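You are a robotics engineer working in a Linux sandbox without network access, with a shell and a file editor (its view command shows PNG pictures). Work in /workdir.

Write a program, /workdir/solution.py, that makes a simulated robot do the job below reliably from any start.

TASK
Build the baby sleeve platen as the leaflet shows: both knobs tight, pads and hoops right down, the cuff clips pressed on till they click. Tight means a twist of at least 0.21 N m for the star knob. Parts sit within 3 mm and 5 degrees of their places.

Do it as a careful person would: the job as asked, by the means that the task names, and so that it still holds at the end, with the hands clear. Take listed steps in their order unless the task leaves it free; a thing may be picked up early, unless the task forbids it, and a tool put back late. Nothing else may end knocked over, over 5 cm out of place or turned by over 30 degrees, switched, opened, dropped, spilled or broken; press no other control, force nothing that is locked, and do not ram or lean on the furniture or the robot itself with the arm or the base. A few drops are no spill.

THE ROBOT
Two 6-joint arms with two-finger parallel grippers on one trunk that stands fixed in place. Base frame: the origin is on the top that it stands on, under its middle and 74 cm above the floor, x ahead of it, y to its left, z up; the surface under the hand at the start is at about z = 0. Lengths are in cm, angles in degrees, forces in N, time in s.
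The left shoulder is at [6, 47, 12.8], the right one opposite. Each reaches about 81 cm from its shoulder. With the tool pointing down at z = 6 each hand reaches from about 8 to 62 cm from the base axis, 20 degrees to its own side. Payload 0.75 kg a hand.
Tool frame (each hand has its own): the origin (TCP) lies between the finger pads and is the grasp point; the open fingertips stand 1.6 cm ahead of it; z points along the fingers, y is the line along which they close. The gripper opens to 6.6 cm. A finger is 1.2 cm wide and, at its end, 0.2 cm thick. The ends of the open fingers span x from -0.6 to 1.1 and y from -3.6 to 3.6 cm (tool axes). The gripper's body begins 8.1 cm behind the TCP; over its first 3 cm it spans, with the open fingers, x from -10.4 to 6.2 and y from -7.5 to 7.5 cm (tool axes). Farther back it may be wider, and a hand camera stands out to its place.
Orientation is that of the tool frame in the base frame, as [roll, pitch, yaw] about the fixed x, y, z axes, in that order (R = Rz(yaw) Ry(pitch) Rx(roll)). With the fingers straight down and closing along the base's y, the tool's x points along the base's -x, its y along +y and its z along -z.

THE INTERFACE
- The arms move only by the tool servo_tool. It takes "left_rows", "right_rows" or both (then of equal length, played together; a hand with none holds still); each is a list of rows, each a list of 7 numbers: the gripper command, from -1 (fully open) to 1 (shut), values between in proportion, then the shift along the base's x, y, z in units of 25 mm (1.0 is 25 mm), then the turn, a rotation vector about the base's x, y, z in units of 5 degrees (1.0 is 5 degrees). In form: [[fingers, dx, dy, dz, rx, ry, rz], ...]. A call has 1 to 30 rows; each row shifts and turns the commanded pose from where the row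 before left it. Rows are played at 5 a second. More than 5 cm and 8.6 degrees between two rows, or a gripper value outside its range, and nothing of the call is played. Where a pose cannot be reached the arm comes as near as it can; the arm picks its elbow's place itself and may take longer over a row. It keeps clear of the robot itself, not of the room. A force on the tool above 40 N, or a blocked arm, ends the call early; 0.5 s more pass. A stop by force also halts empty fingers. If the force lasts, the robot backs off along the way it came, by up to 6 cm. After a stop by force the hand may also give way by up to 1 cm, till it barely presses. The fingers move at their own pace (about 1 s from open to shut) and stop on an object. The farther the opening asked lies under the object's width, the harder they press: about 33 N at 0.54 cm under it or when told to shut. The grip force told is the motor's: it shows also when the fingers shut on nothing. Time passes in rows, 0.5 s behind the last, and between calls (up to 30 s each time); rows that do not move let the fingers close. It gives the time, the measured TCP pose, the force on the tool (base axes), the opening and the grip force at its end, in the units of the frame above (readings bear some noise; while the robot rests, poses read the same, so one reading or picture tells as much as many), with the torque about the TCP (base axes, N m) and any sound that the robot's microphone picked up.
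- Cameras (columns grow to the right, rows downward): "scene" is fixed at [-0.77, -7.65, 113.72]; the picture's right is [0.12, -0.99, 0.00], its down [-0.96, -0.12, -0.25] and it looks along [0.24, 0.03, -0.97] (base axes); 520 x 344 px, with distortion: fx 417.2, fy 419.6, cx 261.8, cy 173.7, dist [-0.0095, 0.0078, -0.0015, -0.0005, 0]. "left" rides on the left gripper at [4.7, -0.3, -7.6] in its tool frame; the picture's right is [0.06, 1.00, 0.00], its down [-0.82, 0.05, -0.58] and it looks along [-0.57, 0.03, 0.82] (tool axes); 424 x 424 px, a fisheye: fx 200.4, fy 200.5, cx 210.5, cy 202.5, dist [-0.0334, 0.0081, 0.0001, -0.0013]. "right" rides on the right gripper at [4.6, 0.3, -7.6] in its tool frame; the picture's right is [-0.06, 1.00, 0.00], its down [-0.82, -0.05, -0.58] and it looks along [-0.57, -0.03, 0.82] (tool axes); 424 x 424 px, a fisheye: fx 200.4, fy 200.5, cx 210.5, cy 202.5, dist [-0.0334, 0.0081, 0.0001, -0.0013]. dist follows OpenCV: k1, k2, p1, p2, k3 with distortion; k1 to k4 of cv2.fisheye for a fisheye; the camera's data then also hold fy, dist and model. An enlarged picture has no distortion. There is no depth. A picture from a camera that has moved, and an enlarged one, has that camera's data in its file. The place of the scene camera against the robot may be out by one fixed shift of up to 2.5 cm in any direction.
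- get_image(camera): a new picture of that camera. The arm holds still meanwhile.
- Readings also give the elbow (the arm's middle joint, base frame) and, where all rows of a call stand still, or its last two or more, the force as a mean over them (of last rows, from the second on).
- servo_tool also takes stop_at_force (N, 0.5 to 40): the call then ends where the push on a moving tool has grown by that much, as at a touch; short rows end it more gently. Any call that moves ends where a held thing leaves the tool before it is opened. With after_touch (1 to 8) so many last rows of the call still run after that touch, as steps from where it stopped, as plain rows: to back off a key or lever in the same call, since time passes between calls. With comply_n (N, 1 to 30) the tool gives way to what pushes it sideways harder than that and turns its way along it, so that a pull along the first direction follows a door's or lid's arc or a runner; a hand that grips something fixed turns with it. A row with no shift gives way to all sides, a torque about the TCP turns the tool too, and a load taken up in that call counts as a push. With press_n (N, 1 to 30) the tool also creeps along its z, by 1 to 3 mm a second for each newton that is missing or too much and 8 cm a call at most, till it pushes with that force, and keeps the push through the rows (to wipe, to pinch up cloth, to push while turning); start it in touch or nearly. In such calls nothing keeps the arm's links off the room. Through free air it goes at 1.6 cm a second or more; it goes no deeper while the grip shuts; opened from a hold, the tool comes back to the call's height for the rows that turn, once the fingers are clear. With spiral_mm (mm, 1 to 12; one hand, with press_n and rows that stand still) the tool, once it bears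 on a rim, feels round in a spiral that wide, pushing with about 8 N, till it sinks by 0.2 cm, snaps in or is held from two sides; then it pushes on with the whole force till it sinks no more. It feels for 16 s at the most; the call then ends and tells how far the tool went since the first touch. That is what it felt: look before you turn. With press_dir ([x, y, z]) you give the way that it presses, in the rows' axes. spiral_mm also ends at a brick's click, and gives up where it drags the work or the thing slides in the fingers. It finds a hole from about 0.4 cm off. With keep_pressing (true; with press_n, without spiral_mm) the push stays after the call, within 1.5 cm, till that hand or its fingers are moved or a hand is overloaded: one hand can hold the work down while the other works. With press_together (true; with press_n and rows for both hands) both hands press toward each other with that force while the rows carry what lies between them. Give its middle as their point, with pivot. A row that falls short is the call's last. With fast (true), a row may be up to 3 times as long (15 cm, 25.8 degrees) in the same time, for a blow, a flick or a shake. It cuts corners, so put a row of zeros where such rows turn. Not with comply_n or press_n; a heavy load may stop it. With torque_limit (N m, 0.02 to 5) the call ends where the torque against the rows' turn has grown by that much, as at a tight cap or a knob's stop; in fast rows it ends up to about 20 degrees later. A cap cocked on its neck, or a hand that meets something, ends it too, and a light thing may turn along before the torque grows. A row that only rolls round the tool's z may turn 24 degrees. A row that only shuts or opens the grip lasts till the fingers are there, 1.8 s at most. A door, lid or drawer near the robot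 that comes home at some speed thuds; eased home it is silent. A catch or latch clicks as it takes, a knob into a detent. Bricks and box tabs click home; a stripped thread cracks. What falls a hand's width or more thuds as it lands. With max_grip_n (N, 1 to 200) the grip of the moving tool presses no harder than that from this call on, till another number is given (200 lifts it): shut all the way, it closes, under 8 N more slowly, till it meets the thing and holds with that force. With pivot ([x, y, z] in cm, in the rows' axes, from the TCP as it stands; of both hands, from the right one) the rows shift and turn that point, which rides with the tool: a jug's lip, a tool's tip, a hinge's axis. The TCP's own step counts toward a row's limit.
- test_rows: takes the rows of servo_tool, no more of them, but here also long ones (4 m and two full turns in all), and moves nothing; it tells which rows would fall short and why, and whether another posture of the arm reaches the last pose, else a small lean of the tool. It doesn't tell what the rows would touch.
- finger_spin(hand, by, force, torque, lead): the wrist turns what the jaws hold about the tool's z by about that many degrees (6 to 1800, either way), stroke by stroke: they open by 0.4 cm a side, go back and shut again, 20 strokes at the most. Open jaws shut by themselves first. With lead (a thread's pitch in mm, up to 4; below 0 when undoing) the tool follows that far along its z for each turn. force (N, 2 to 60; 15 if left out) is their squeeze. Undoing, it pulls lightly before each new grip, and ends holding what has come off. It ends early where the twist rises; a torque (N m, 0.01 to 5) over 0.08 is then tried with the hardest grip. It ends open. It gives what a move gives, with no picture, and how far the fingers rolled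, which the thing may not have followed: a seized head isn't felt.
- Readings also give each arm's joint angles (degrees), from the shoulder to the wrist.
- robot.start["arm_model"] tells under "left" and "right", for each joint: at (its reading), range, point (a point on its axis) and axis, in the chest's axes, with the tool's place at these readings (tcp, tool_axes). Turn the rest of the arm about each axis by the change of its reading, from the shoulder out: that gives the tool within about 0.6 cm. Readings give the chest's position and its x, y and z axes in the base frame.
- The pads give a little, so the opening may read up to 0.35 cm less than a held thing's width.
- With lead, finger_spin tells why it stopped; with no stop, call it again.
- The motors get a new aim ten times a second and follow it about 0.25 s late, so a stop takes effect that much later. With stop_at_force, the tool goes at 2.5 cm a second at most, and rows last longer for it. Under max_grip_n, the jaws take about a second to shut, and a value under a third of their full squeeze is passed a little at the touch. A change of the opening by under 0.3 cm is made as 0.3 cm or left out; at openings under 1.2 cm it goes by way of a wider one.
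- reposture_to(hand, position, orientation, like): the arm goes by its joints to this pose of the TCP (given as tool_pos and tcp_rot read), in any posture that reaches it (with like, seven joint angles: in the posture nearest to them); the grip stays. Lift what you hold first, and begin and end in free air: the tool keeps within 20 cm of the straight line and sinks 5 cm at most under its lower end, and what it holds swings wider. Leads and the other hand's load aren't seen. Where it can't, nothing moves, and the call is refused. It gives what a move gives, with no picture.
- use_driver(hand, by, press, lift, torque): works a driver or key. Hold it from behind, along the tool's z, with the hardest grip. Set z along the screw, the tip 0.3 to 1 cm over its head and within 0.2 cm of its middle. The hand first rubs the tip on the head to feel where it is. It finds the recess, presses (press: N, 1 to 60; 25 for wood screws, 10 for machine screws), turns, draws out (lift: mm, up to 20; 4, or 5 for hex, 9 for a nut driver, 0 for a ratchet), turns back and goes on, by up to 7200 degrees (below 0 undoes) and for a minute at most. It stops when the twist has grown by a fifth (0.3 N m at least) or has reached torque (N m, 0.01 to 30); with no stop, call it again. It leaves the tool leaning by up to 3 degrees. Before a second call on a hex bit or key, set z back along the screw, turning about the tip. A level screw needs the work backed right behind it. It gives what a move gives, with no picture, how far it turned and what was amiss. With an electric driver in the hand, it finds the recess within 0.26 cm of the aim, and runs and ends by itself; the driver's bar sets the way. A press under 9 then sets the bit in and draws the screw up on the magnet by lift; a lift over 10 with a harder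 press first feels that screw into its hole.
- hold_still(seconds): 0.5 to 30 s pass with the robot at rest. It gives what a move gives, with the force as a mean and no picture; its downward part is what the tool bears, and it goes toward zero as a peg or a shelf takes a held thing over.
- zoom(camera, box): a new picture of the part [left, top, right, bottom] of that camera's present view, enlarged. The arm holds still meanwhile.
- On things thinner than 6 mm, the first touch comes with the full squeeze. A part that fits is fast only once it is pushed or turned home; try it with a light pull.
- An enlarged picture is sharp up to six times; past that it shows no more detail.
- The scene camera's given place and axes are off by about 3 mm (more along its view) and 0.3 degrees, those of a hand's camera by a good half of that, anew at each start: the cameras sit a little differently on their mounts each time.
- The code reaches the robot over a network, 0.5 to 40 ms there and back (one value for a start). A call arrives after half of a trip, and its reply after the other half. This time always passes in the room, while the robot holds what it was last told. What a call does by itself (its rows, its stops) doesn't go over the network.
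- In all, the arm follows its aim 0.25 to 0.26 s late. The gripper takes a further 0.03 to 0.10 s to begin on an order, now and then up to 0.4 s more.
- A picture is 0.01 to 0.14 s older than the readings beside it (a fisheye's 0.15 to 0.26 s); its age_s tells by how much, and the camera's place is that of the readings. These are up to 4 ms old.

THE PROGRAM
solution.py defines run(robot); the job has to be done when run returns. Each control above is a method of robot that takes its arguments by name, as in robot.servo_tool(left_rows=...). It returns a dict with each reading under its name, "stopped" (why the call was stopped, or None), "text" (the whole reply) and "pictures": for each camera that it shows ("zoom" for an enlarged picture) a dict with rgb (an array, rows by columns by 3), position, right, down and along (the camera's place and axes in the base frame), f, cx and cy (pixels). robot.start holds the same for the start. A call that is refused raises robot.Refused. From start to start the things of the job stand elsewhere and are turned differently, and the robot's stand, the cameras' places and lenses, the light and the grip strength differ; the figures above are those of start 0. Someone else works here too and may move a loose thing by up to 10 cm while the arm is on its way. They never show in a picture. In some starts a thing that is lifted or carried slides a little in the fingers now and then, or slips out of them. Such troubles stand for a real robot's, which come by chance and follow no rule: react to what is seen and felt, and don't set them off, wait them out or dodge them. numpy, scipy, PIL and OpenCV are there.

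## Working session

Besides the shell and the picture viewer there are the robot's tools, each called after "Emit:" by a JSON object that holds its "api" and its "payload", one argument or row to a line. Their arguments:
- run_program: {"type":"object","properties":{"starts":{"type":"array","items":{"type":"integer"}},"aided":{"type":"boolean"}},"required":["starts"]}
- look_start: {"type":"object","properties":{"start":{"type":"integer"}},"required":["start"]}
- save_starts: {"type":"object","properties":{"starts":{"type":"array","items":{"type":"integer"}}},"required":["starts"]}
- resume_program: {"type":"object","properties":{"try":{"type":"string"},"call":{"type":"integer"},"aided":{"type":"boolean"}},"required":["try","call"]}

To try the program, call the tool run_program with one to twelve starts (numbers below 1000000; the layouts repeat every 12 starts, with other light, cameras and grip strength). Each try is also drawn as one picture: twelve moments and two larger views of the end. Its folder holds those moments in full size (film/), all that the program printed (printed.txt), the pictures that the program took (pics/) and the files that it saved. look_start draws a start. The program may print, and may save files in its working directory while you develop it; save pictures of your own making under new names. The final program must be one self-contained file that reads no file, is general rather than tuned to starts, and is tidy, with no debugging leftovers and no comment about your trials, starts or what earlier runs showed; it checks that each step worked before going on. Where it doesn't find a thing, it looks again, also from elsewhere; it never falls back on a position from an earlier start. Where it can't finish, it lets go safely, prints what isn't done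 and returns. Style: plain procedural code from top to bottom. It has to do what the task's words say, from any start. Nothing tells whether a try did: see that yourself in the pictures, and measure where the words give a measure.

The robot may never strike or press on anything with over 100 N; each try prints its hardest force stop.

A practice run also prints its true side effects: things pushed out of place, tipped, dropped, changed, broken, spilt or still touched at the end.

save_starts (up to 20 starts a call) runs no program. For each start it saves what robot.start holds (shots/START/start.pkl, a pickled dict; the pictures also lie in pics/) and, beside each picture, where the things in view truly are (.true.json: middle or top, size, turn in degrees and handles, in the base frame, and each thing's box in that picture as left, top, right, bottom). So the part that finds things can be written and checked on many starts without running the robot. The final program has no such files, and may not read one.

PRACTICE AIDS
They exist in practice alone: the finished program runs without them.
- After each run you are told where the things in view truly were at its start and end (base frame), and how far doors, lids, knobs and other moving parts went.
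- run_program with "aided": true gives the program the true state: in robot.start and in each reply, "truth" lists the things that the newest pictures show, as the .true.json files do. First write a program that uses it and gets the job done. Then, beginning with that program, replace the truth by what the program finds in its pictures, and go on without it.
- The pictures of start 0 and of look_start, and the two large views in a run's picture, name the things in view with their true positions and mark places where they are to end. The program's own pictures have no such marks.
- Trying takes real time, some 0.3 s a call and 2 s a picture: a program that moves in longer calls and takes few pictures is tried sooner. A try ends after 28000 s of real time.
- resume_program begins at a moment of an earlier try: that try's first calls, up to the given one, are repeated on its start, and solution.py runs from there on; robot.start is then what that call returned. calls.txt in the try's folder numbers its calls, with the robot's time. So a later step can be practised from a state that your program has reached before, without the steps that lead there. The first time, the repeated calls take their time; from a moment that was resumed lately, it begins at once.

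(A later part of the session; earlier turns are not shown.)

```bash
cd /workdir; cat src/40_world.py src/50_look.py
```

```text
# ---------------------------------------------------------------- the room
# A part is a dict: its kind, its pose (None while it is lost), and once it is built in,
# its seat, which is its pose on the base, its sway there, and whether it has been seen to be home.

parts = []
NO_SOLIDS = np.zeros((0, 6, 4))
scene = {}          # the scene camera's place and the error of its height; the table's sides
SWAY = 1.3          # how far a part can turn on its pins
OVERHANG = 3.5      # how far the arms may go beyond the table's sides


def the(kind):
    return next(part for part in parts if part['kind'] == kind)


def carried(part):
    return any(arms[hand]['load'] is part for hand in HANDS)


def resting(*but):
    """The parts whose places are known and that are not in a hand."""
    return [part for part in parts if part['pose'] is not None and not carried(part) and all(part is not p for p in but)]


def in_platen(part):
    return part['kind'] == 'base' or part['seat'] is not None


def perched(part):
    """Whether a loose part lies on something instead of on the table."""
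    return part['seat'] is None and not np.allclose(laid(part['kind'], part['pose']), part['pose'], atol=0.01)


def carrier(part):
    """The part that this one moves with: its bed, or else itself."""
    return support_of(part['kind'], part['seat']) if part['seat'] is not None and RULES[part['kind']]['on'] == 'bed' else part


def seat_pose(kind, seat):
    support = support_of(kind, seat)
    return support['pose'] @ (seat if support['seat'] is None else inv(support['seat']) @ seat)


def move_platen(T):
    """Note the base's pose, and with it that of all that is built in."""
    the('base')['pose'] = T
    for part in (part for kind in ORDER for part in built(kind)):
        pivot = RULES[part['kind']]['keys'].mean(0)
        part['pose'] = None if T is None else seat_pose(part['kind'], part['seat']) @ pose(*pivot, part['sway']) @ pose(*-pivot)


def group_of(some, origin):
    return [(part['kind'], inv(origin) @ part['pose']) for part in some]


def bodies_of(some, origin):
    """Parts as bodies for a fit, one for each part; those that are built in can sway about their guides."""
    bodies = []
    for part in some:
        sway = np.zeros(6)
        if part['seat'] is not None:
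            pivot = apply(part['pose'], RULES[part['kind']]['keys'].mean(0))
            sway = SWAY / 2 * np.r_[np.radians(np.cross(UP, origin[:3, 3] - pivot)), UP]
        bodies.append((group_of([p for p in some if carrier(p) is part], origin), np.outer(sway, sway)))
    return bodies


def solids_of(some, T=np.eye(4)):
    return np.concatenate([NO_SOLIDS, *[placed(SHAPES[part['kind']]['solids'], T @ part['pose']) for part in some]])


def beam(a, b, half):
    along = unit(b - a)
    across = unit(np.cross(along, [0.01, 0.02, 1]))
    T = pose(*a)
    T[:3, :3] = np.c_[along, across, np.cross(along, across)]
    return placed(block(-half, size(b - a) + half, -half, half, -half, half), T)


def octagon(centre, radius, height):
    side = 0.42 * radius
    return [placed(block(-radius, radius, -side, side, -2, height), pose(*centre, 0, yaw)) for yaw in (0, 45, 90, 135)]


def trunk_solids():
    """The pole with its head, and the two plinths that the arms turn on."""
    origin = pose(*belief['errors'][:, :2].mean(0))
    solids = [block(-3.8, 3.8, -3.8, 3.8, 0, 7), beam(np.array([0, 0, 5.0]), np.array([-19, 0, 56.0]), 2.5),
              block(-24, -6, -9, 9, 55, 77), *octagon((0, 0), 5, 1)]
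    for hand in HANDS:
        solids += octagon(arms[hand]['shoulder'][:2], 10.5, 2) + octagon(arms[hand]['shoulder'][:2], 7, 17)
    return placed(np.array(solids), origin)


def arm_solids(hand, q):
    """Upper arm, forearm, and the gripper with its fingers."""
    elbow, wrist, T = where(hand, q)
    return np.array([beam(arms[hand]['shoulder'] + [0, 0, 4], elbow, 4.5), beam(elbow, wrist, 4.0),
                     placed(block(-12.5, 6.5, -4, 4, -20, -7), T), placed(block(-3, 3, -8, 8, -12, -4), T),
                     placed(block(-2, 2.5, -5.5, 5.5, -4, 2), T)])


def other(hand):
    return HANDS[1 - HANDS.index(hand)]


def obstacles(hand, *but):
    return np.concatenate([solids_of(resting(*but)), trunk_solids(), arm_solids(other(hand), joints(other(hand)))])


@functools.lru_cache(maxsize=200)
def gripper_balls(opening):
    """Balls that cover the gripper, as rows of place (tool frame) and radius."""
    balls = []
    for side, back in itertools.product((1, -1), (0, 0.8, 1.7, 2.7, 4, 5.5, 7.2)):
        for outer in (1, -1) if back else (1,):
            ends = [finger_corner(side, across, outer, back, opening) for across in (1, -1)]
            balls += [[*point, 0.06 * back] for point in np.linspace(*ends, 3 if back > 1 else 2)]
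    for box in ((-2.5, 2.5, -7.5, 7.5, -11, -7.6), (5.9, 5.9, -1.2, 1.2, -9.6, -7.4), (-10.7, -5, -2.5, 2.5, -10.3, -10.3),
                (-12.2, -12.2, -2.5, 2.5, -13.4, -13.4), (-8.7, 3, -2.5, 2.5, -16, -16)):
        balls += [[*point, 0.6] for point in lattice(box, 5.1)]
    return np.array(balls)


def inside_sides(points):
    """How far points lie inside the nearer side of the table."""
    return np.minimum(points[..., 1] - scene['sides'][0], scene['sides'][1] - points[..., 1])


def clearance(hand, q, solids, balls, table=True):
    """For each row of joints, how far the balls on the tool and the arm stay from the solids and the room's limits."""
    elbow, wrist, T = where(hand, q)
    on_tool = np.einsum('nij,pj->npi', T[:, :3, :3], balls[:, :3]) + T[:, None, :3, 3]
    upper = about(2, q[:, 0]) @ about(1, q[:, 1])
    on_arm = np.stack([elbow + share * (wrist - elbow) for share in np.linspace(0, 1, 5)]
                      + [elbow + upper @ (-6, side, 0) for side in (3, -3)], 1)
    points, radii = np.concatenate([on_tool, on_arm], 1), np.r_[balls[:, 3], np.full(5, 4.5), 2.0, 2.0]
    room = np.minimum(distances(points, solids), inside_sides(points) + OVERHANG)
    if table:
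        room = np.minimum(room, points[..., 2])
    return (room - radii).min(1)


def tool_balls(hand):
    """The gripper as it is now, with what it holds."""
    balls, load = gripper_balls(round(now[hand + '_grip_width'], 1)), arms[hand]['load']
    if load is None:
        return balls
    hull = apply(load['grip'], SHAPES[load['kind']]['hull'])
    return np.vstack([balls, np.c_[hull, np.zeros(len(hull))]])


# ---------------------------------------------------------------- routes

TUCKED = np.array([0, -20.0, 100, 0, 100, 0])
STANCES = (TUCKED, np.array([0, -5.0, 75, 0, 110, 0]), np.array([0, -5.0, 105, 0, 80, 0]))


def detours(hand, a, b):
    """Ways from the joints a to the joints b, as lists of waypoints."""
    def lifted(q, height):
        return solve(hand, raised(where(hand, q)[2], height))

    def drawn_in(q, stance, roll):
        return np.r_[q[0], stance[1:5], roll[5]]
    yield [b]
    for height in (4, 9, 16):
        yield [lifted(a, height), b]
        yield [lifted(b, height), b]
        yield [lifted(a, height), lifted(b, height), b]
    for stance, height in itertools.product(STANCES, (0, 8)):
        for first, second in ((a, b), (a, a), (b, b)):
            yield [lifted(a, height), drawn_in(a, stance, first), drawn_in(b, stance, second), lifted(b, height), b]


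def travel(robot, hand, goal):
    """Take the arm to these joints, clear of everything that is known."""
    start, solids, balls = joints(hand), obstacles(hand), tool_balls(hand)
    wanted = min(2.5, clearance(hand, np.array([start, goal]), solids, balls).min() - 0.3)
    best, most = None, -np.inf
    for way in detours(hand, start, goal):
        if leeway(hand, np.array(way)).min() < min(0, leeway(hand, np.array([start, goal])).min()) - 0.5:
            continue
        room = clearance(hand, paced(hand, [start, *way], 2.5), solids, balls).min()
        if room > most:
            best, most = way, room
        if room >= wanted:
            break
    print('  travel', hand, goal.round(), 'ways', best and len(best), 'room', round(most, 1), round(wanted, 1))  # dev
    if most < min(0.5, wanted):
        raise Trouble('no clear way')
    stopped = drive(robot, hand, best)
    if stopped:
        raise Trouble(stopped)


def park(robot, hand):
    if np.abs(joints(hand) - TUCKED).max() > 8:
        travel(robot, hand, TUCKED)


# ---------------------------------------------------------------- looking with a hand's camera

gains = {}                              # white balance of each camera
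TILE = 120                              # side of an enlarged part of a hand's picture
SLIPS = ((0, 0, 0), (0, 0, 8), (0, 0, -8), (1, 0, 0), (-1, 0, 0), (0, 0.6, 0), (0, 0, 18), (0, 0, -18))     # x, z, pitch
FLAT = spread(1, 1, 0.25, 0.8, 0.8, 10)  # how a part on the table may differ from a first guess


def take(robot, camera, box=None):
    if box is None:
        now.update(robot.get_image(camera=camera))
    else:
        now.update(robot.zoom(camera=camera, box=[int(round(edge)) for edge in box]))
    pic = now['pictures'][camera if box is None else 'zoom']
    if camera not in gains and table_colour(pic['rgb']) is not None:
        gains[camera] = white_gains(pic['rgb'])
    return balanced(pic, gains.get(camera, 1.0))


def camera_pose(pic):
    T = pose(*pic['position'])
    T[:3, :3] = Rotation.from_matrix(np.c_[pic['right'], pic['down'], pic['along']]).as_matrix()
    return T


def carried_over(pic, T):
    """The picture as it would have been taken with everything moved by T."""
    right, down, along, position = (T @ camera_pose(pic))[:3].T
    return dict(pic, right=right, down=down, along=along, position=position, robot=placed(pic['robot'], T))


def stamp(hand, pics, T):
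    """Give a hand's pictures the place that its camera has with the tool at T, and the robot's solids."""
    fingers = np.array([finger_solid(side, now[hand + '_grip_width']) for side in (1, -1)])
    solids = np.concatenate([placed(fingers, T, 0.06), trunk_solids(), arm_solids(other(hand), joints(other(hand)))])
    right, down, along, position = (T @ arms[hand]['camera'])[:3].T
    for pic in pics:
        pic.update(right=right, down=down, along=along, position=position, robot=solids)


def photograph(robot, hand, points=()):
    """The hand's picture, and enlarged ones round these points, once the arm is at rest."""
    now.update(robot.hold_still(seconds=0.5))
    pics, centres = [take(robot, hand)], []
    stamp(hand, pics, tool(hand))
    middle_pixel = np.array([pics[0]['cx'], pics[0]['cy']])
    for point in points:
        out = project(pics[0], np.array(point)) - middle_pixel
        centre = middle_pixel + out * min(1, 140 / size(out))
        if size(out) < 200 and all(np.abs(centre - c).max() > 0.35 * TILE for c in centres):
            centres.append(centre)
            pics.append(take(robot, hand, [*centre - TILE / 2, *centre + TILE / 2]))
    stamp(hand, pics, tool(hand))
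    return pics


def find_fingers(robot, hand):
    """Correct the camera's place on the gripper by where it sees the open fingers."""
    set_fingers(robot, hand, OPEN)
    T = tool(hand)
    pics = photograph(robot, hand, apply(T, [(0.4, 3.5, 1), (0.4, -3.5, 1)]))
    for pic in pics:
        pic['robot'] = NO_SOLIDS
    seen, _, share, count = fit_pose(pics, [('fingers', pose())], T, spread(0.2, 0.2, 0.25, 0.01, 0.01, 0.01, axes=T),
                                     NO_SOLIDS, (0.7, 0.4, 0.2, 0.1, 0.06))
    print('  fingers', hand, (inv(T) @ seen)[:3, 3].round(2), round(share, 2), count)  # dev
    if share > 0.6:
        arms[hand]['camera'] = inv(seen) @ T @ arms[hand]['camera']
    return share > 0.6


def load_solids(hand, T):
    load = arms[hand]['load']
    return NO_SOLIDS if load is None else placed(SHAPES[load['kind']]['solids'], T @ load['grip'], 0.12)


def recognise(hand, pics, some, origin, guess):
    """Fit known parts in the hand's picture as one group, and learn the arm's errors from them.

    Gives the pose of their origin in the tool frame, or None."""
    T, is_platen, bodies = tool(hand), any(map(in_platen, some)), bodies_of(some, origin)
    blockers = np.concatenate([load_solids(hand, T), solids_of(resting(*some), guess)])
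    fits = [fit_bodies(pics[:1], bodies, guess @ origin, spread(0.7, 0.7, 0.7, 2, 2, 2), blockers, reaches)
            for reaches in ((0.7, 0.35, 0.15), (1.6, 1.2, 0.6, 0.3, 0.15))]
    seen, doubt, share, count, steps = fits[fits[1][3] > 1.1 * fits[0][3]]
    print('  orient', 'platen' if is_platen else 'loose', gap(seen, origin).round(2), round(share, 2), count, 'sd', np.sqrt(np.diag(doubt)).round(2), [round(p['sway'] + s[5], 1) for p, s in zip(some, steps) if p['kind'] == 'bed' and is_platen])  # dev
    record('orient', hand, pics[:1], [(b[0], moved(seen, s)) for b, s in zip(bodies, steps)], blockers)  # dev
    if share < 0.5 or count < 40:
        return None
    pushed = learn(hand, seen, origin, 2 * doubt + spread(0.12, 0.12, 0.1, 0.3, 0.3, 0.35), is_platen)
    if pushed is None:
        return None
    for part, step in zip(some, steps):
        part['sway'] = float(np.clip(part['sway'] + step[5], -SWAY, SWAY))
    move_platen(moved(the('base')['pose'], pushed))
    stamp(hand, pics, tool(hand))
    return inv(T) @ seen


def orient(hand, pics, guess=np.eye(4)):
    """A view: a hand's pictures, and the motions that take the known poses to where they show things:
    one for the platen (None if it isn't made out), and one for the loose parts."""
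    base = recognise(hand, pics, list(filter(in_platen, resting())), the('base')['pose'], guess)
    origin = pose(*apply(tool(hand), (0, 0, 3))[:2])
    near = [part for part in resting() if not in_platen(part) and part['kind'] != 'leaflet'
            and size(part['pose'][:2, 3] - origin[:2, 3]) < 22 + tool(hand)[2, 3] / 2]
    seen = recognise(hand, pics, near, origin, np.eye(4))
    return dict(pics=pics, platen=None if base is None else tool(hand) @ base @ inv(the('base')['pose']),
                left_over=np.eye(4) if seen is None else tool(hand) @ seen @ inv(origin))


def look(robot, hand, points=()):
    return orient(hand, photograph(robot, hand, points))


def turned_round(pics, T, blockers):
    """Whether a riser that is taken to be at T shows its holes at the other end."""
    evidence = 0
    for x in np.outer((1, -1), RULES['riser']['keys'][:, 0]).ravel():
        points = apply(T, np.c_[np.vstack([ring(x, 0, 0.18, 8), ring(x, 0, 0.75, 8)]), np.full(16, RISER)])
        for pic in pics[::-1]:
            uv = project(pic, points)
            if in_view(pic, uv).all() and not hidden(pic['position'], points, np.concatenate([pic['robot'], blockers])).any():
                hole, top = np.split(sample(pic['img'], uv[None])[0], 2)
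                contrast = np.linalg.norm(hole - top.mean(0), axis=1).mean() / (size(top.mean(0)) + 10)
                evidence += np.sign(x) * (min(contrast, 0.4) - 0.15)
                break
    return evidence < -0.1


def fit_part(pics, kind, expected, doubt, blockers):
    """A part's pose near the expected one, and the share of its edges that agree."""
    starts = [expected @ pose(yaw=yaw) for yaw in ((0, 24, -24) if kind == 'knob' else (0,))]
    T, _, share, count = max((fit_pose(pics, [(kind, pose())], S, doubt, blockers, (0.9, 0.5, 0.25, 0.12, 0.07)) for S in starts),
                             key=lambda fit: fit[2])
    print('  measure', kind, gap(expected, T).round(2), round(share, 2), count)  # dev
    return min(alike(kind, T), key=lambda S: size(gap(S, expected)[3:])), share * (count >= 25)


def measure(hand, view, part):
    """Where a part is in the view, or None if it is not about where it was."""
    kind, pics, left_over = part['kind'], view['pics'], view['left_over']
    if (in_platen(part) or perched(part)) and view['platen'] is not None:
        left_over = view['platen']
    blockers = np.concatenate([solids_of(resting(part), left_over), load_solids(hand, tool(hand))])
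    doubt = spread(0.3, 0.3, 0.2, 1.5, 1.5, 10) if part['seat'] is not None or perched(part) else FLAT
    T, share = fit_part(pics, kind, left_over @ part['pose'], doubt, blockers)
    record('measure', hand, pics, [([(kind, pose())], T)], blockers)  # dev
    if share < 0.55:
        return None
    if not in_platen(part):
        part['pose'] = settled(kind, inv(left_over) @ T)
        if kind == 'riser' and turned_round(pics, T, blockers):
            part['pose'] = part['pose'] @ pose(yaw=180)
            raise Trouble('the riser lies the other way round')
    return T


def measure_load(hand, pics):
    """Note how the part lies between the fingers.  Tells whether it could be made out.

    It is taken to lie about as it was gripped, unless a slipped pose suits the pictures better."""
    load, T = arms[hand]['load'], tool(hand)
    squashed = np.diag([1, (now[hand + '_grip_width'] + 0.11) / 3 if load['kind'] == 'pad' else 1, 1, 1])
    shapes = [(load['kind'], load['gripped'] @ squashed)]
    best = fit_pose(pics, shapes, T, spread(0.1, 0.06, 0.1, 1, 1, 1, axes=T), NO_SOLIDS, (0.15, 0.08, 0.05))
    slipped = False
    for k, (x, z, pitch) in enumerate(SLIPS):
        if best[2] > (0.75 if k else 0.9):
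            break
        fit = fit_pose(pics, shapes, T @ pose(x, 0, z, pitch=pitch), spread(0.4, 0.1, 0.4, 1.5, 5, 1.5, axes=T), NO_SOLIDS,
                       (0.6, 0.3, 0.15, 0.08, 0.05))
        if fit[2] > best[2] + 0.04:
            best, slipped = fit, True
    seen, doubt, share, count = best
    print('  load', load['kind'], gap(np.eye(4), inv(T) @ seen).round(2), round(share, 2), count, slipped * 'SLIPPED')  # dev
    record('load', hand, pics, [(shapes, seen)], tool=T)  # dev
    if share < 0.45 or count < 25:
        return False
    load['grip'] = inv(T) @ seen @ load['gripped']
    if slipped:
        load['gripped'] = load['grip']
    return True


def find_again(view, part):
    """Search the view for a loose part that is not where it was.  It counts as lost if it isn't there.

    Gives its pose in the view if it lies much as it did."""
    kind, left_over, before = part['kind'], view['left_over'], part['pose']
    centre = apply(before, middle(kind))[:2]
    found = find(view['pics'], kind, centre - 14, centre + 14, solids_of(resting(part), left_over), 1, FLAT)
    part['pose'] = laid(kind, inv(left_over) @ found[0]) if found else None
    for T in alike(kind, part['pose']) if found else ():
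        if size(gap(before, T)[:3]) < 2.5 and size(gap(before, T)[3:]) < 12:
            part['pose'] = T
            return left_over @ T
    return None


def vantage(hand, target, height, yaws):
    """Clear joints from which the hand's camera looks at the target, with the tool at the first yaw that does."""
    poses = np.array([pose(*target[:2], height, yaw) @ pose(back, pitch=pitch, roll=180)
                      for yaw in yaws for back, pitch in ((6, 0), (6, 20), (0, 0), (12, 20), (0, -20))])
    q = solve(hand, poses)
    good = (leeway(hand, q) > 3) & (clearance(hand, q, obstacles(hand), tool_balls(hand)) > 4)
    return q[good.argmax()] if good.any() else None


def calibrate(robot, hand):
    """Learn an arm's errors from looks at the base and the parts round it, with the tool turned different ways."""
    base, side, looks = the('base'), arms[hand]['side'], 0
    for turned, out, height in ((0, 0, 20), (90, 0, 14), (-90, 8, 14), (0, 22, 14)):
        yaws = side * (60 + turned + np.array([0, 25, -25, 50, -50]))
        q = vantage(hand, base['pose'][:3, 3] + [2, side * out, 0], height, yaws)
        if q is None:
            continue
        travel(robot, hand, q)
        pics, guess = photograph(robot, hand), np.eye(4)
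        if looks < 2:
            centre = base['pose'][:2, 3]
            found = find(pics, 'base', centre - 16, centre + 16, NO_SOLIDS, 1, spread(2, 2, 2, 5, 5, 10))
            guess = found[0] @ inv(base['pose']) if found else guess
        looks += orient(hand, pics, guess)['platen'] is not None
    if looks < 2:
        raise Trouble("the %s hand's camera can't make out the base" % hand)
    arms[hand]['calibrated'] = True


# ---------------------------------------------------------------- searching the table

TABLE = np.array([[-12, -62], [68, 62]])
SCENE_TILE = np.array([150, 100])


def missing():
    return [part for part in parts if part['pose'] is None]


def find_missing(pics, left_over=np.eye(4), low=TABLE[0], high=TABLE[1]):
    for kind in dict.fromkeys(part['kind'] for part in missing()):
        lost = [part for part in missing() if part['kind'] == kind]
        bounds = (np.maximum(low, (35, -35)), np.minimum(high, (68, 35))) if kind == 'leaflet' else (low, high)
        if (bounds[1] - bounds[0]).min() > 10:
            for part, T in zip(lost, find(pics, kind, *bounds, solids_of(resting(), left_over), len(lost), FLAT)):
                part['pose'] = laid(kind, inv(left_over) @ T)
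                unsettle(0.1 * (kind == 'base'))


def find_sides(pic):
    """Widen the table's known sides to where the scene camera's picture shows its top."""
    view, points = top_view([pic], (0, -74), (70, 74), 0)
    across = points[0, (likeness(np.nan_to_num(view), 'teal') > 0.5).mean(0) > 0.15, 1]
    scene['sides'] = [across.min(initial=scene['sides'][0]), across.max(initial=scene['sides'][1])]


def scene_pictures(robot):
    """The scene camera's picture, and enlarged ones that cover the table."""
    pics = [take(robot, 'scene')]
    find_sides(pics[0])
    pixels = project(pics[0], lattice((*TABLE[:, 0], *TABLE[:, 1], 0, 0), 6))
    low, high = np.maximum(pixels.min(0), 0), np.minimum(pixels.max(0), pics[0]['rgb'].shape[1::-1])
    counts = np.ceil((high - low - 10) / (SCENE_TILE - 10)).astype(int)
    for corner in itertools.product(*map(np.linspace, low, high - SCENE_TILE, counts)):
        if ((pixels > corner) & (pixels < corner + SCENE_TILE)).all(1).sum() > 3:
            pics.append(take(robot, 'scene', [*corner, *corner + SCENE_TILE]))
    solids = np.concatenate([trunk_solids(), *[arm_solids(hand, joints(hand)) for hand in HANDS]])
    for pic in pics:
        pic['robot'] = solids
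    if scene['lift'] is None:
        found = find(pics, 'base', *TABLE, NO_SOLIDS, 1, spread(1, 1, 1.5, 0.3, 0.3, 10))
        scene['lift'] = found[0][2, 3] if found else None
    for pic in pics:
        pic['position'] = pic['position'] - [0, 0, scene['lift'] or 0]
    return pics


def stand_aside(robot, eye, spots, wanted):
    """Put each arm where it hides least of the wanted spots from the eye.  Tells which stay hidden."""
    covered = np.zeros(len(spots), bool)
    for hand in HANDS:
        q = np.array([stance + [arms[hand]['side'] * swing, 0, 0, 0, 0, 0] for stance in STANCES[:2] for swing in (0, 15, -30, -60)])
        q = q[clearance(hand, q, obstacles(hand), tool_balls(hand)) > 1]
        shadows = [hidden(eye, spots, arm_solids(hand, stance)) for stance in q]
        best = np.argmin([wanted[mask].sum() for mask in shadows])
        travel(robot, hand, q[best])
        covered |= shadows[best]
    return covered


def search(robot):
    """Find the missing parts: with the scene camera, the arms standing in different ways; then with the hands."""
    spots = lattice((0, 58, -52, 52, 0, 0), 4)
    wanted = np.ones(len(spots))
    for _ in range(3):
        if not missing():
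            return
        covered = stand_aside(robot, scene['eye'], spots, wanted)
        wanted[~covered] *= 0.1
        pics = scene_pictures(robot)
        if scene['lift'] is not None:
            find_missing(pics)
        record('scene', 'scene', pics[:1], [([(p['kind'], p['pose']) for p in resting()], pose())])  # dev
    for hand, (x, y) in itertools.product(HANDS, ((18, 22), (40, 35), (38, 8), (18, 2), (24, 45))):
        if not missing() or the('base')['pose'] is None:
            return
        make_ready(robot, hand)
        target = np.array([x, y * arms[hand]['side']])
        q = vantage(hand, target, 22, (0, 45, -45, 90, -90, 135, -135))
        if q is not None:
            travel(robot, hand, q)
            view = look(robot, hand)
            find_missing(view['pics'], view['left_over'], target - 25, target + 25)


def make_ready(robot, hand):
    """Give this hand the table, and see that its errors are known."""
    park(robot, other(hand))
    for _ in range(2):
        if not arms[hand]['fingers found']:
            arms[hand]['fingers found'] = find_fingers(robot, hand)
        if not arms[hand]['calibrated']:
            calibrate(robot, hand)
```

```bash
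cd /workdir; cat src/60_plan.py
```

```text
# ---------------------------------------------------------------- holds and seats

FINGERTIP = (0.36, 0, TIP)      # the middle between the fingertips, in the tool frame


def hold(width, point, yaw, pitch, cost=0.0, gape=2.0, lead=0.36, builds=True):
    """A way to take a part that is so wide: the tool's pose on it, with the fingertips' middle at the point.

    builds tells whether the part can be built in from this hold."""
    return dict(pose=pose(*point, yaw, pitch, 180) @ pose(-lead, 0, -TIP), width=width,
                gape=min(width + gape, OPEN), cost=cost, builds=builds)


def across(width, tip, places, ends=()):
    """Holds across a long part, with the fingertips so high: at places along it, and near its ends to move it."""
    return [hold(width, (x, 0, tip + 0.5 * np.sin(np.radians(abs(pitch)))), yaw, pitch, 0.7 * k + (pitch / 17) ** 2,
                 1.6, builds=x in places and abs(pitch) <= 30)
            for k, x in enumerate(places + ends) for yaw in (0, 180) for pitch in (0, 15, -15, 30, -30, 42, -42)]


def clip_holds():
    """By the ends of the tab when it stands; by the ends of the body at any slant."""
    holds = [hold(2.46, (0, 0, 1.8), yaw, pitch, abs(pitch) / 8) for yaw in (0, 180) for pitch in (0, 15, -15)]
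    for yaw, pitch in itertools.product((0, 180), (45, -45, 52, -52, 38, -38, 90, -90, 70, -70, 110, -110, 0, 20, -20)):
        tip = apply(pose(0, 0, 0.8, yaw, pitch), (0, 0, -0.3))
        holds.append(hold(5.2, tip, yaw, pitch, 1.0, builds=False))
    return holds


HOLDS = dict(riser=across(2.8, 1.0, (2.0, -1.0), (6.0, -6.0)), bed=across(4.0, 0.6, (-1.0, -4.0), (2.0, -8.0)),
             bar=across(2.4, 0.25, (0.0,), (4.0, -4.0)), pad=across(3.0, 0.48, (0.0,), (4.5, -4.5)),
             hoop=across(5.8, 0.3, (0.0,), (4.5, -4.5)), clip=clip_holds(),
             knob=[hold(2.8, (0, 0, 1.0), yaw, pitch, (pitch / 20) ** 2, lead=0, builds=pitch == 0)
                   for yaw in range(0, 360, 72) for pitch in (0, 20, -20, 40, -40)])


def pushes(x, top, gape):
    """Ways to press a built-in part down with the fingertips so far apart."""
    return [dict(hold(0, (x, 0, top), yaw, pitch, (pitch / 15) ** 2), gape=gape)
            for yaw in range(0, 360, 180 if gape else 45) for pitch in (0, 15, -15, 30, -30)]


FASTENINGS = dict(riser=pushes(5, RISER, 0), bed=pushes(8.4, BED, 0), bar=pushes(0, BAR, 0), pad=pushes(0, 0.9, 1.2),
                  hoop=pushes(0, 1.3, 4.9), **{kind: [way for way in HOLDS[kind] if way['builds']] for kind in ('knob', 'clip')})


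def rakes(kind, top, sides):
    """Ways to draw a part along with the open fingertips behind it: straight, or round its far corner.

    Each side is the middle of an edge and the heading into the part.  A rake has the
    tool's poses when it touches the part, at several slants, and the line of its pull."""
    ways, low = [], max(top - 1.1, 0.35)
    for (x, y, inward), along in itertools.product(sides, (0, 3.2, -3.2)):
        side = pose(x, y, 0, inward)
        hull = apply(inv(side), SHAPES[kind]['hull'])
        pivot = apply(side, (hull[:, 0].max(), hull[:, 1].min() if along > 0 else hull[:, 1].max(), 0))
        touches = [side @ pose(-(top - low) * np.tan(np.radians(slant + 14)), along, low, pitch=slant)
                   @ pose(yaw=flip, roll=180) @ pose(0.13 if flip else -0.86, 0, -TIP)
                   for slant in (0, 15, 30, 42, 48) for flip in (0, 180)]
        ways.append(dict(touches=np.array(touches), direction=side[:3, 0], pivot=pivot,
                         radius=apply(inv(side), pivot)[1] - along if along else np.inf))
    return ways


def raked(way, length):
    """A part's motion, in its own frame, when the fingers draw it so far."""
    if way['radius'] == np.inf:
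        return pose(*way['direction'] * length)
    return pose(*way['pivot'], np.degrees(length / way['radius'])) @ pose(*-way['pivot'])


def long_sides(x, half):
    return [(x, -half, 90), (x, half, -90)]


RUN_UP = 0.8            # how far behind a part the fingers come down
RAKES = {kind: rakes(kind, top, sides) for kind, top, sides in (
    ('base', PLATE, long_sides(0, 7.5) + [(-10.75, 0, 0), (10.75, 0, 180)]), ('riser', RISER, long_sides(0, 1.4)),
    ('bed', RIM, long_sides(-2.5, 2.0)), ('bar', BAR, long_sides(0, 1.2)), ('pad', 0.9, long_sides(0, 1.5)),
    ('hoop', 1.3, long_sides(0, 2.9)), ('knob', 0, []), ('clip', 0, []))}


def seat_rule(seats, on, entry, keys, stages, slack=0.5, lead=0.0):
    """Where a kind goes (poses on the base) and what guides it there.

    Its guides take it at the keys (x, y on the part); it first meets them entry cm above
    its seat, lead cm along its length.  It is lowered to each of the stages (heights) in
    turn, and may then be slack cm too high."""
    return dict(seats=seats, on=on, entry=entry, keys=np.c_[keys, np.zeros(len(keys))], stages=stages, slack=slack, lead=(lead, 0, 0))


BED_X, DECK = STUD_X - BED_HOLE, PLATE + RISER
RULES = dict(
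    riser=seat_rule([pose(STUD_X - 8, y, PLATE) for y in ROWS], 'base', STUD_TOP - PLATE, [(8, 0), (1.7, 0)], (4.5, 3.1, 0), lead=8),
    bed=seat_rule([pose(BED_X, y, DECK) for y in ROWS], 'base', STUD_TOP - DECK, [(BED_HOLE, 0), (5.3, 0)], (1.5, 0), lead=BED_HOLE),
    bar=seat_rule([pose(STUD_X, 0, DECK + BED, 90)], 'base', STUD_TOP - DECK - BED, [(ROW_Y, 0), (-ROW_Y, 0)], (1.2, 0)),
    knob=seat_rule([pose(STUD_X, y, DECK + BED + BAR) for y in ROWS], 'base', STUD_TOP - DECK - BED - BAR, [(0, 0)], (0.55,), 0.3),
    pad=seat_rule([pose(BED_X + POCKET_X, y, DECK + FLOOR) for y in ROWS], 'bed', RIM - FLOOR, [(6, 0), (-6, 0)], (0.05,), 0.35),
    hoop=seat_rule([pose(BED_X + POCKET_X, y, DECK + BED) for y in ROWS], 'bed', RIM - BED + 0.3, [(7, 0), (-7, 0)], (0,)),
    clip=seat_rule([pose(BED_X + PEG_X, y, DECK + BED) for y in ROWS], 'bed', RIM - BED, [(0, 1.8), (0, -1.8)], (0.4,)))
ORDER = list(RULES)
OVER = 8.0              # height of the hand over its work when it travels


def loose(kind):
    return [part for part in resting() if part['kind'] == kind and part['seat'] is None]


def built(kind):
    return [part for part in parts if part['kind'] == kind and part['seat'] is not None]


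def finished(part):
    """Whether a built-in part is home, or has been tried often enough."""
    return part['home'] or part['tries'] >= 3


def free_seats(kind):
    return [seat for seat in RULES[kind]['seats'] if all(size(gap(seat, part['seat'])[:3]) > 2 for part in built(kind))]


def support_of(kind, seat, among=parts):
    supports = [part for part in among if part['kind'] == RULES[kind]['on'] and in_platen(part)]
    return min(supports, key=lambda part: 0 if part['seat'] is None else abs(part['seat'][1, 3] - seat[1, 3]))


def platen(site, steps):
    """The platen as it will stand at the site when so many kinds of part are built in."""
    return [dict(kind='base', pose=site, seat=None)] + [dict(kind=kind, pose=site @ seat, seat=seat)
                                                        for kind in ORDER[:steps] for seat in RULES[kind]['seats']]


# ---------------------------------------------------------------- planning

setbacks = {}           # how often each hand has failed with each hold of each kind


def pose_costs(hand, poses, opening, solids, touched=NO_SOLIDS):
    """How awkward each tool pose is, with the way down to it; infinite where it can't be taken.

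    Only the fingertips may come near the table and the touched solids."""
    q, over = solve(hand, poses), solve(hand, pose(z=OVER) @ poses)
    free = np.minimum(leeway(hand, q), leeway(hand, over))
    good = (free > 1.0) & (poses[:, 2, 2] < -0.55)
    costs = np.full(len(poses), np.inf)
    if good.any():
        balls = gripper_balls(opening)
        room = np.min([clearance(hand, q[good], solids, balls, table=False), clearance(hand, over[good], solids, balls) - 1,
                       clearance(hand, q[good], touched, balls[balls[:, 3] > 0.2])], 0)
        stretch = np.linalg.norm(poses[good, :3, 3] - arms[hand]['shoulder'], axis=1)
        costs[good] = np.where(room > 0.2, 3 * ramp(room, 1.5, 0) + 4 * ramp(free[good], 8, 0) ** 2 + stretch / 25, np.inf)
    return costs


def hold_costs(kind, poses, solids, touched=NO_SOLIDS, building=False):
    """Costs of holding a part at each of the poses: an array by pose, hand and hold."""
    poses = np.reshape(poses, (-1, 4, 4))
    costs = np.full((len(poses), 2, len(HOLDS[kind])), np.inf)
    for (i, hand), (k, way) in itertools.product(enumerate(HANDS), enumerate(HOLDS[kind])):
        if len(poses) and (way['builds'] or not building):
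            costs[:, i, k] = (pose_costs(hand, poses @ way['pose'], way['gape'], solids, touched)
                              + way['cost'] * (1 if building else 0.3) + setbacks.get((kind, hand, k), 0))
    return costs


def fixed_solids(*but):
    return np.concatenate([solids_of(resting(*but)), trunk_solids()])


def seat_costs(part, seat, site):
    """Costs of building a part in at a seat: an array by the seat's equal poses, hand and hold."""
    kind = part['kind']
    standing = platen(site, ORDER.index(kind))
    support = support_of(kind, seat, standing)
    others = [other_part for other_part in standing if other_part is not support] + built(kind)
    solids = np.concatenate([solids_of(others), solids_of([the('leaflet')] if the('leaflet')['pose'] is not None else []), trunk_solids()])
    return hold_costs(kind, alike(kind, raised(site @ seat, RULES[kind]['stages'][-1])), solids, solids_of([support]), building=True)


def hulls_at(kind, poses):
    return np.einsum('...hi,pi->...ph', poses[..., :3, :3], SHAPES[kind]['hull']) + poses[..., None, :3, 3]


def footprint(site):
    """The room over the table that the finished platen takes, and that the base passes on its way there."""
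    return np.array([placed(block(-16.5, 10.75, -7.7, 7.7, -1, 8), site), placed(block(-10.75, 10.75, -7.5, 7.5, -1, 8), the('base')['pose'])])


def free_places(part, site):
    """A spread of poses at which a part can be put down, away from other parts and the platen's site."""
    kind, shape = part['kind'], SHAPES[part['kind']]
    solids = np.concatenate([fixed_solids(part), placed(footprint(site), pose(), 1.5)])
    spots = lattice((15, 51, -48, 48, 0, 0), 3)
    turns = np.array([pose(yaw=yaw) @ rest @ pose(*-middle(kind) * (1, 1, 0))
                      for rest in shape['rests'] for yaw in range(0, 360 // shape['symmetry'] * len(shape['rests']), 30)])
    poses = np.array([pose(*spot) for spot in spots])[:, None] @ turns
    room = np.array([np.minimum(distances(hull, solids), inside_sides(hull) - 2).min(-1) for hull in hulls_at(kind, poses)])
    liking = room.clip(max=5) - np.abs(spots[:, :1] - 32) / 30
    chosen = []
    for x, y in itertools.product((21, 33, 45), range(-42, 43, 12)):
        near = np.nonzero((np.abs(spots[:, :2] - (x, y)) <= 6).all(1))[0]
        chosen += [poses[near[s], t] for t, s in enumerate(liking[near].argmax(0)) if room[near[s], t] > 1.2]
    return np.reshape(chosen, (-1, 4, 4))


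def cheapest(plans):
    return min(plans, key=lambda plan: plan['cost'], default=dict(cost=np.inf))


def best_carry(part, total, targets, final):
    """The cheapest of the carries, whose costs are given by target, hand and hold."""
    k, i, j = np.unravel_index(total.argmin(), total.shape)
    return dict(cost=total.min(), part=part, hand=HANDS[i], hold=j, target=targets[k], final=final)


def plan_direct(part, seat, site):
    """The carry that takes a part straight to a seat."""
    total = hold_costs(part['kind'], part['pose'], fixed_solids(part))[0] + seat_costs(part, seat, site)
    return best_carry(part, total, alike(part['kind'], seat), True)


def plan_staged(part, site, taking):
    """The carry to a place on the table from which the part gets to a seat best; taking are the holds' first costs."""
    kind, places = part['kind'], free_places(part, site)
    if not len(places) or taking.min() == np.inf:
        return dict(cost=np.inf)
    there = hold_costs(kind, places, np.concatenate([fixed_solids(part), solids_of(platen(site, ORDER.index(kind) + 1))]))
    onward = np.min([seat_costs(part, seat, site).min(0) for seat in free_seats(kind)], 0)
    for _ in range(3):
        from_place = np.minimum((there + onward).min((1, 2)) + 8, 100)
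        by_place = there + from_place[:, None, None]
        onward = np.minimum(onward, by_place.min(0))
    return best_carry(part, taking + by_place, places, False)


def plan_rake(part, judge, solids):
    """The best way to draw a part along the table past the solids; judge gives the costs of an array of its poses."""
    kind, T, lengths, plans = part['kind'], part['pose'], np.array([1.5, 2.5, 3.5, 4.5, 6, 7.5, 9, 11, 13]), []
    for way, hand in itertools.product(RAKES[kind], HANDS):
        starts = T @ pose(*-RUN_UP * way['direction']) @ way['touches']
        first = pose_costs(hand, starts, OPEN, solids, solids_of([part])) + 4 * (1 + starts[:, 2, 2]) + setbacks.get((kind, hand, 'rake'), 0)
        if first.min() == np.inf:
            continue
        ends = np.array([T @ raked(way, length) for length in lengths])
        room = distances(hulls_at(kind, ends), solids).min(-1)
        clear = np.minimum.accumulate(room) > min(0.6, distances(hulls_at(kind, T), solids).min() - 0.4)
        last = pose_costs(hand, (ends[:, None] @ way['touches']).reshape(-1, 4, 4), OPEN, solids).reshape(len(ends), -1)
        outcome = np.where(clear, judge(ends) + 2 * ramp(room, 2.5, 0.5) + lengths / 6, np.inf)
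        total = first + 0.3 * np.maximum.accumulate(last) + outcome[:, None] + (way['radius'] != np.inf)
        k, j = np.unravel_index(total.argmin(), total.shape)
        plans.append(dict(cost=total.min(), part=part, hand=hand, hold='rake', rake=way, touch=way['touches'][j],
                          length=lengths[k], target=ends[k]))
    return cheapest(plans)


def plan_fetch(part, site):
    """A move that gets a loose part out of the way, or to where it can be built in from."""
    kind, solids = part['kind'], fixed_solids(part)
    plan = plan_staged(part, site, hold_costs(kind, part['pose'], solids)[0])
    if plan['cost'] < np.inf:
        return plan

    def judge(poses):
        gain = poses[:, 0, 3] - part['pose'][0, 3]
        return np.minimum(hold_costs(kind, poses, solids).min((1, 2)), np.where(gain > 1, 40 - gain, np.inf))
    return plan_rake(part, judge, solids)


def site_costs(sites):
    """For each of an array of poses of the base, the cost of the seat that is hardest to reach, and of beds near the trunk."""
    costs = []
    for kind in ORDER:
        for seat in RULES[kind]['seats']:
            goals = sites[:, None] @ np.array(alike(kind, seat))
            costs.append(hold_costs(kind, goals, trunk_solids(), building=True).reshape(len(sites), -1).min(1))
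    room = distances(hulls_at('bed', sites[:, None] @ np.array(RULES['bed']['seats'])), trunk_solids()).min((1, 2))
    return np.max(costs, 0) + np.where(room > 1.0, 4 * ramp(room, 2.5, 1.0), np.inf)


def plan_site():
    """The move that the base needs for all its seats to be within reach, or None."""
    base = the('base')
    present = site_costs(base['pose'][None])[0]
    print('  site', round(present, 1))  # dev
    if present < 7.5:
        return None

    def judge(sites):
        gain = sites[:, 0, 3] - base['pose'][0, 3]
        return np.minimum(2 * site_costs(sites), np.where(gain > 1, 60 - gain, np.inf))
    plan = plan_rake(base, judge, trunk_solids())
    return plan if plan['cost'] < 2 * present + 5 else None


def in_the_way(part, site):
    """Whether a loose part lies where the platen will be, or would be hard to take beside it."""
    kind, base = part['kind'], the('base')
    room = distances(hulls_at(kind, part['pose']), footprint(site)).min()
    if room > 8:
        return False
    solids = np.concatenate([fixed_solids(part, base), solids_of([dict(base, pose=site)])])
    alone, beside = (hold_costs(kind, part['pose'], np.concatenate([solids, more])).min()
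                     for more in (NO_SOLIDS, solids_of(platen(site, ORDER.index(kind) + 1))))
    return beside > alone + 4 or (room < 0.8 and (kind != 'riser' or site is not base['pose']))


def out_of_reach(part):
    return hold_costs(part['kind'], part['pose'], fixed_solids(part)).min() == np.inf


def preparations():
    """Moves to make while the base is bare: clear its site, draw it there, and fetch what can't be gripped."""
    siting = plan_site()
    site = the('base')['pose'] if siting is None else siting['target']
    everything = [part for kind in ORDER for part in loose(kind)]
    yield from (plan_fetch(part, site) for part in everything if in_the_way(part, site))
    if siting:
        yield siting
    yield from (plan_fetch(part, site) for part in everything if out_of_reach(part))


def plan_fastening(part):
    """The best way to press or screw a built-in part home."""
    kind = part['kind']
    beneath = [p for p in resting() if in_platen(p) and (p['seat'] is None or abs(p['seat'][1, 3] - part['seat'][1, 3]) < 6)]
    return cheapest(dict(cost=pose_costs(hand, (part['pose'] @ way['pose'])[None], way['gape'], fixed_solids(*beneath), solids_of(beneath))[0]
                         + way['cost'] + setbacks.get((kind, hand, ('fasten', k)), 0), part=part, hand=hand, hold=('fasten', k), way=way)
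                    for hand in HANDS for k, way in enumerate(FASTENINGS[kind]))


def plan_move(kind):
    """The next move, when it is the turn of this kind."""
    site = the('base')['pose']
    for part in built(kind):
        if not finished(part):
            return plan_fastening(part)
    for plan in () if built('riser') else preparations():
        if plan['cost'] < np.inf:
            return plan
    plans = [plan_direct(part, seat, site) for part in loose(kind) for seat in free_seats(kind)]
    costs = np.minimum([plan['cost'] for plan in plans], 50)
    print('  plan', kind, costs.round(1))  # dev
    if costs.min() < 50:
        return plans[np.argmin(costs + 0.9 * costs[::-1] * (len(costs) == 4))]
    return cheapest(plan_fetch(part, site) for part in loose(kind))
```

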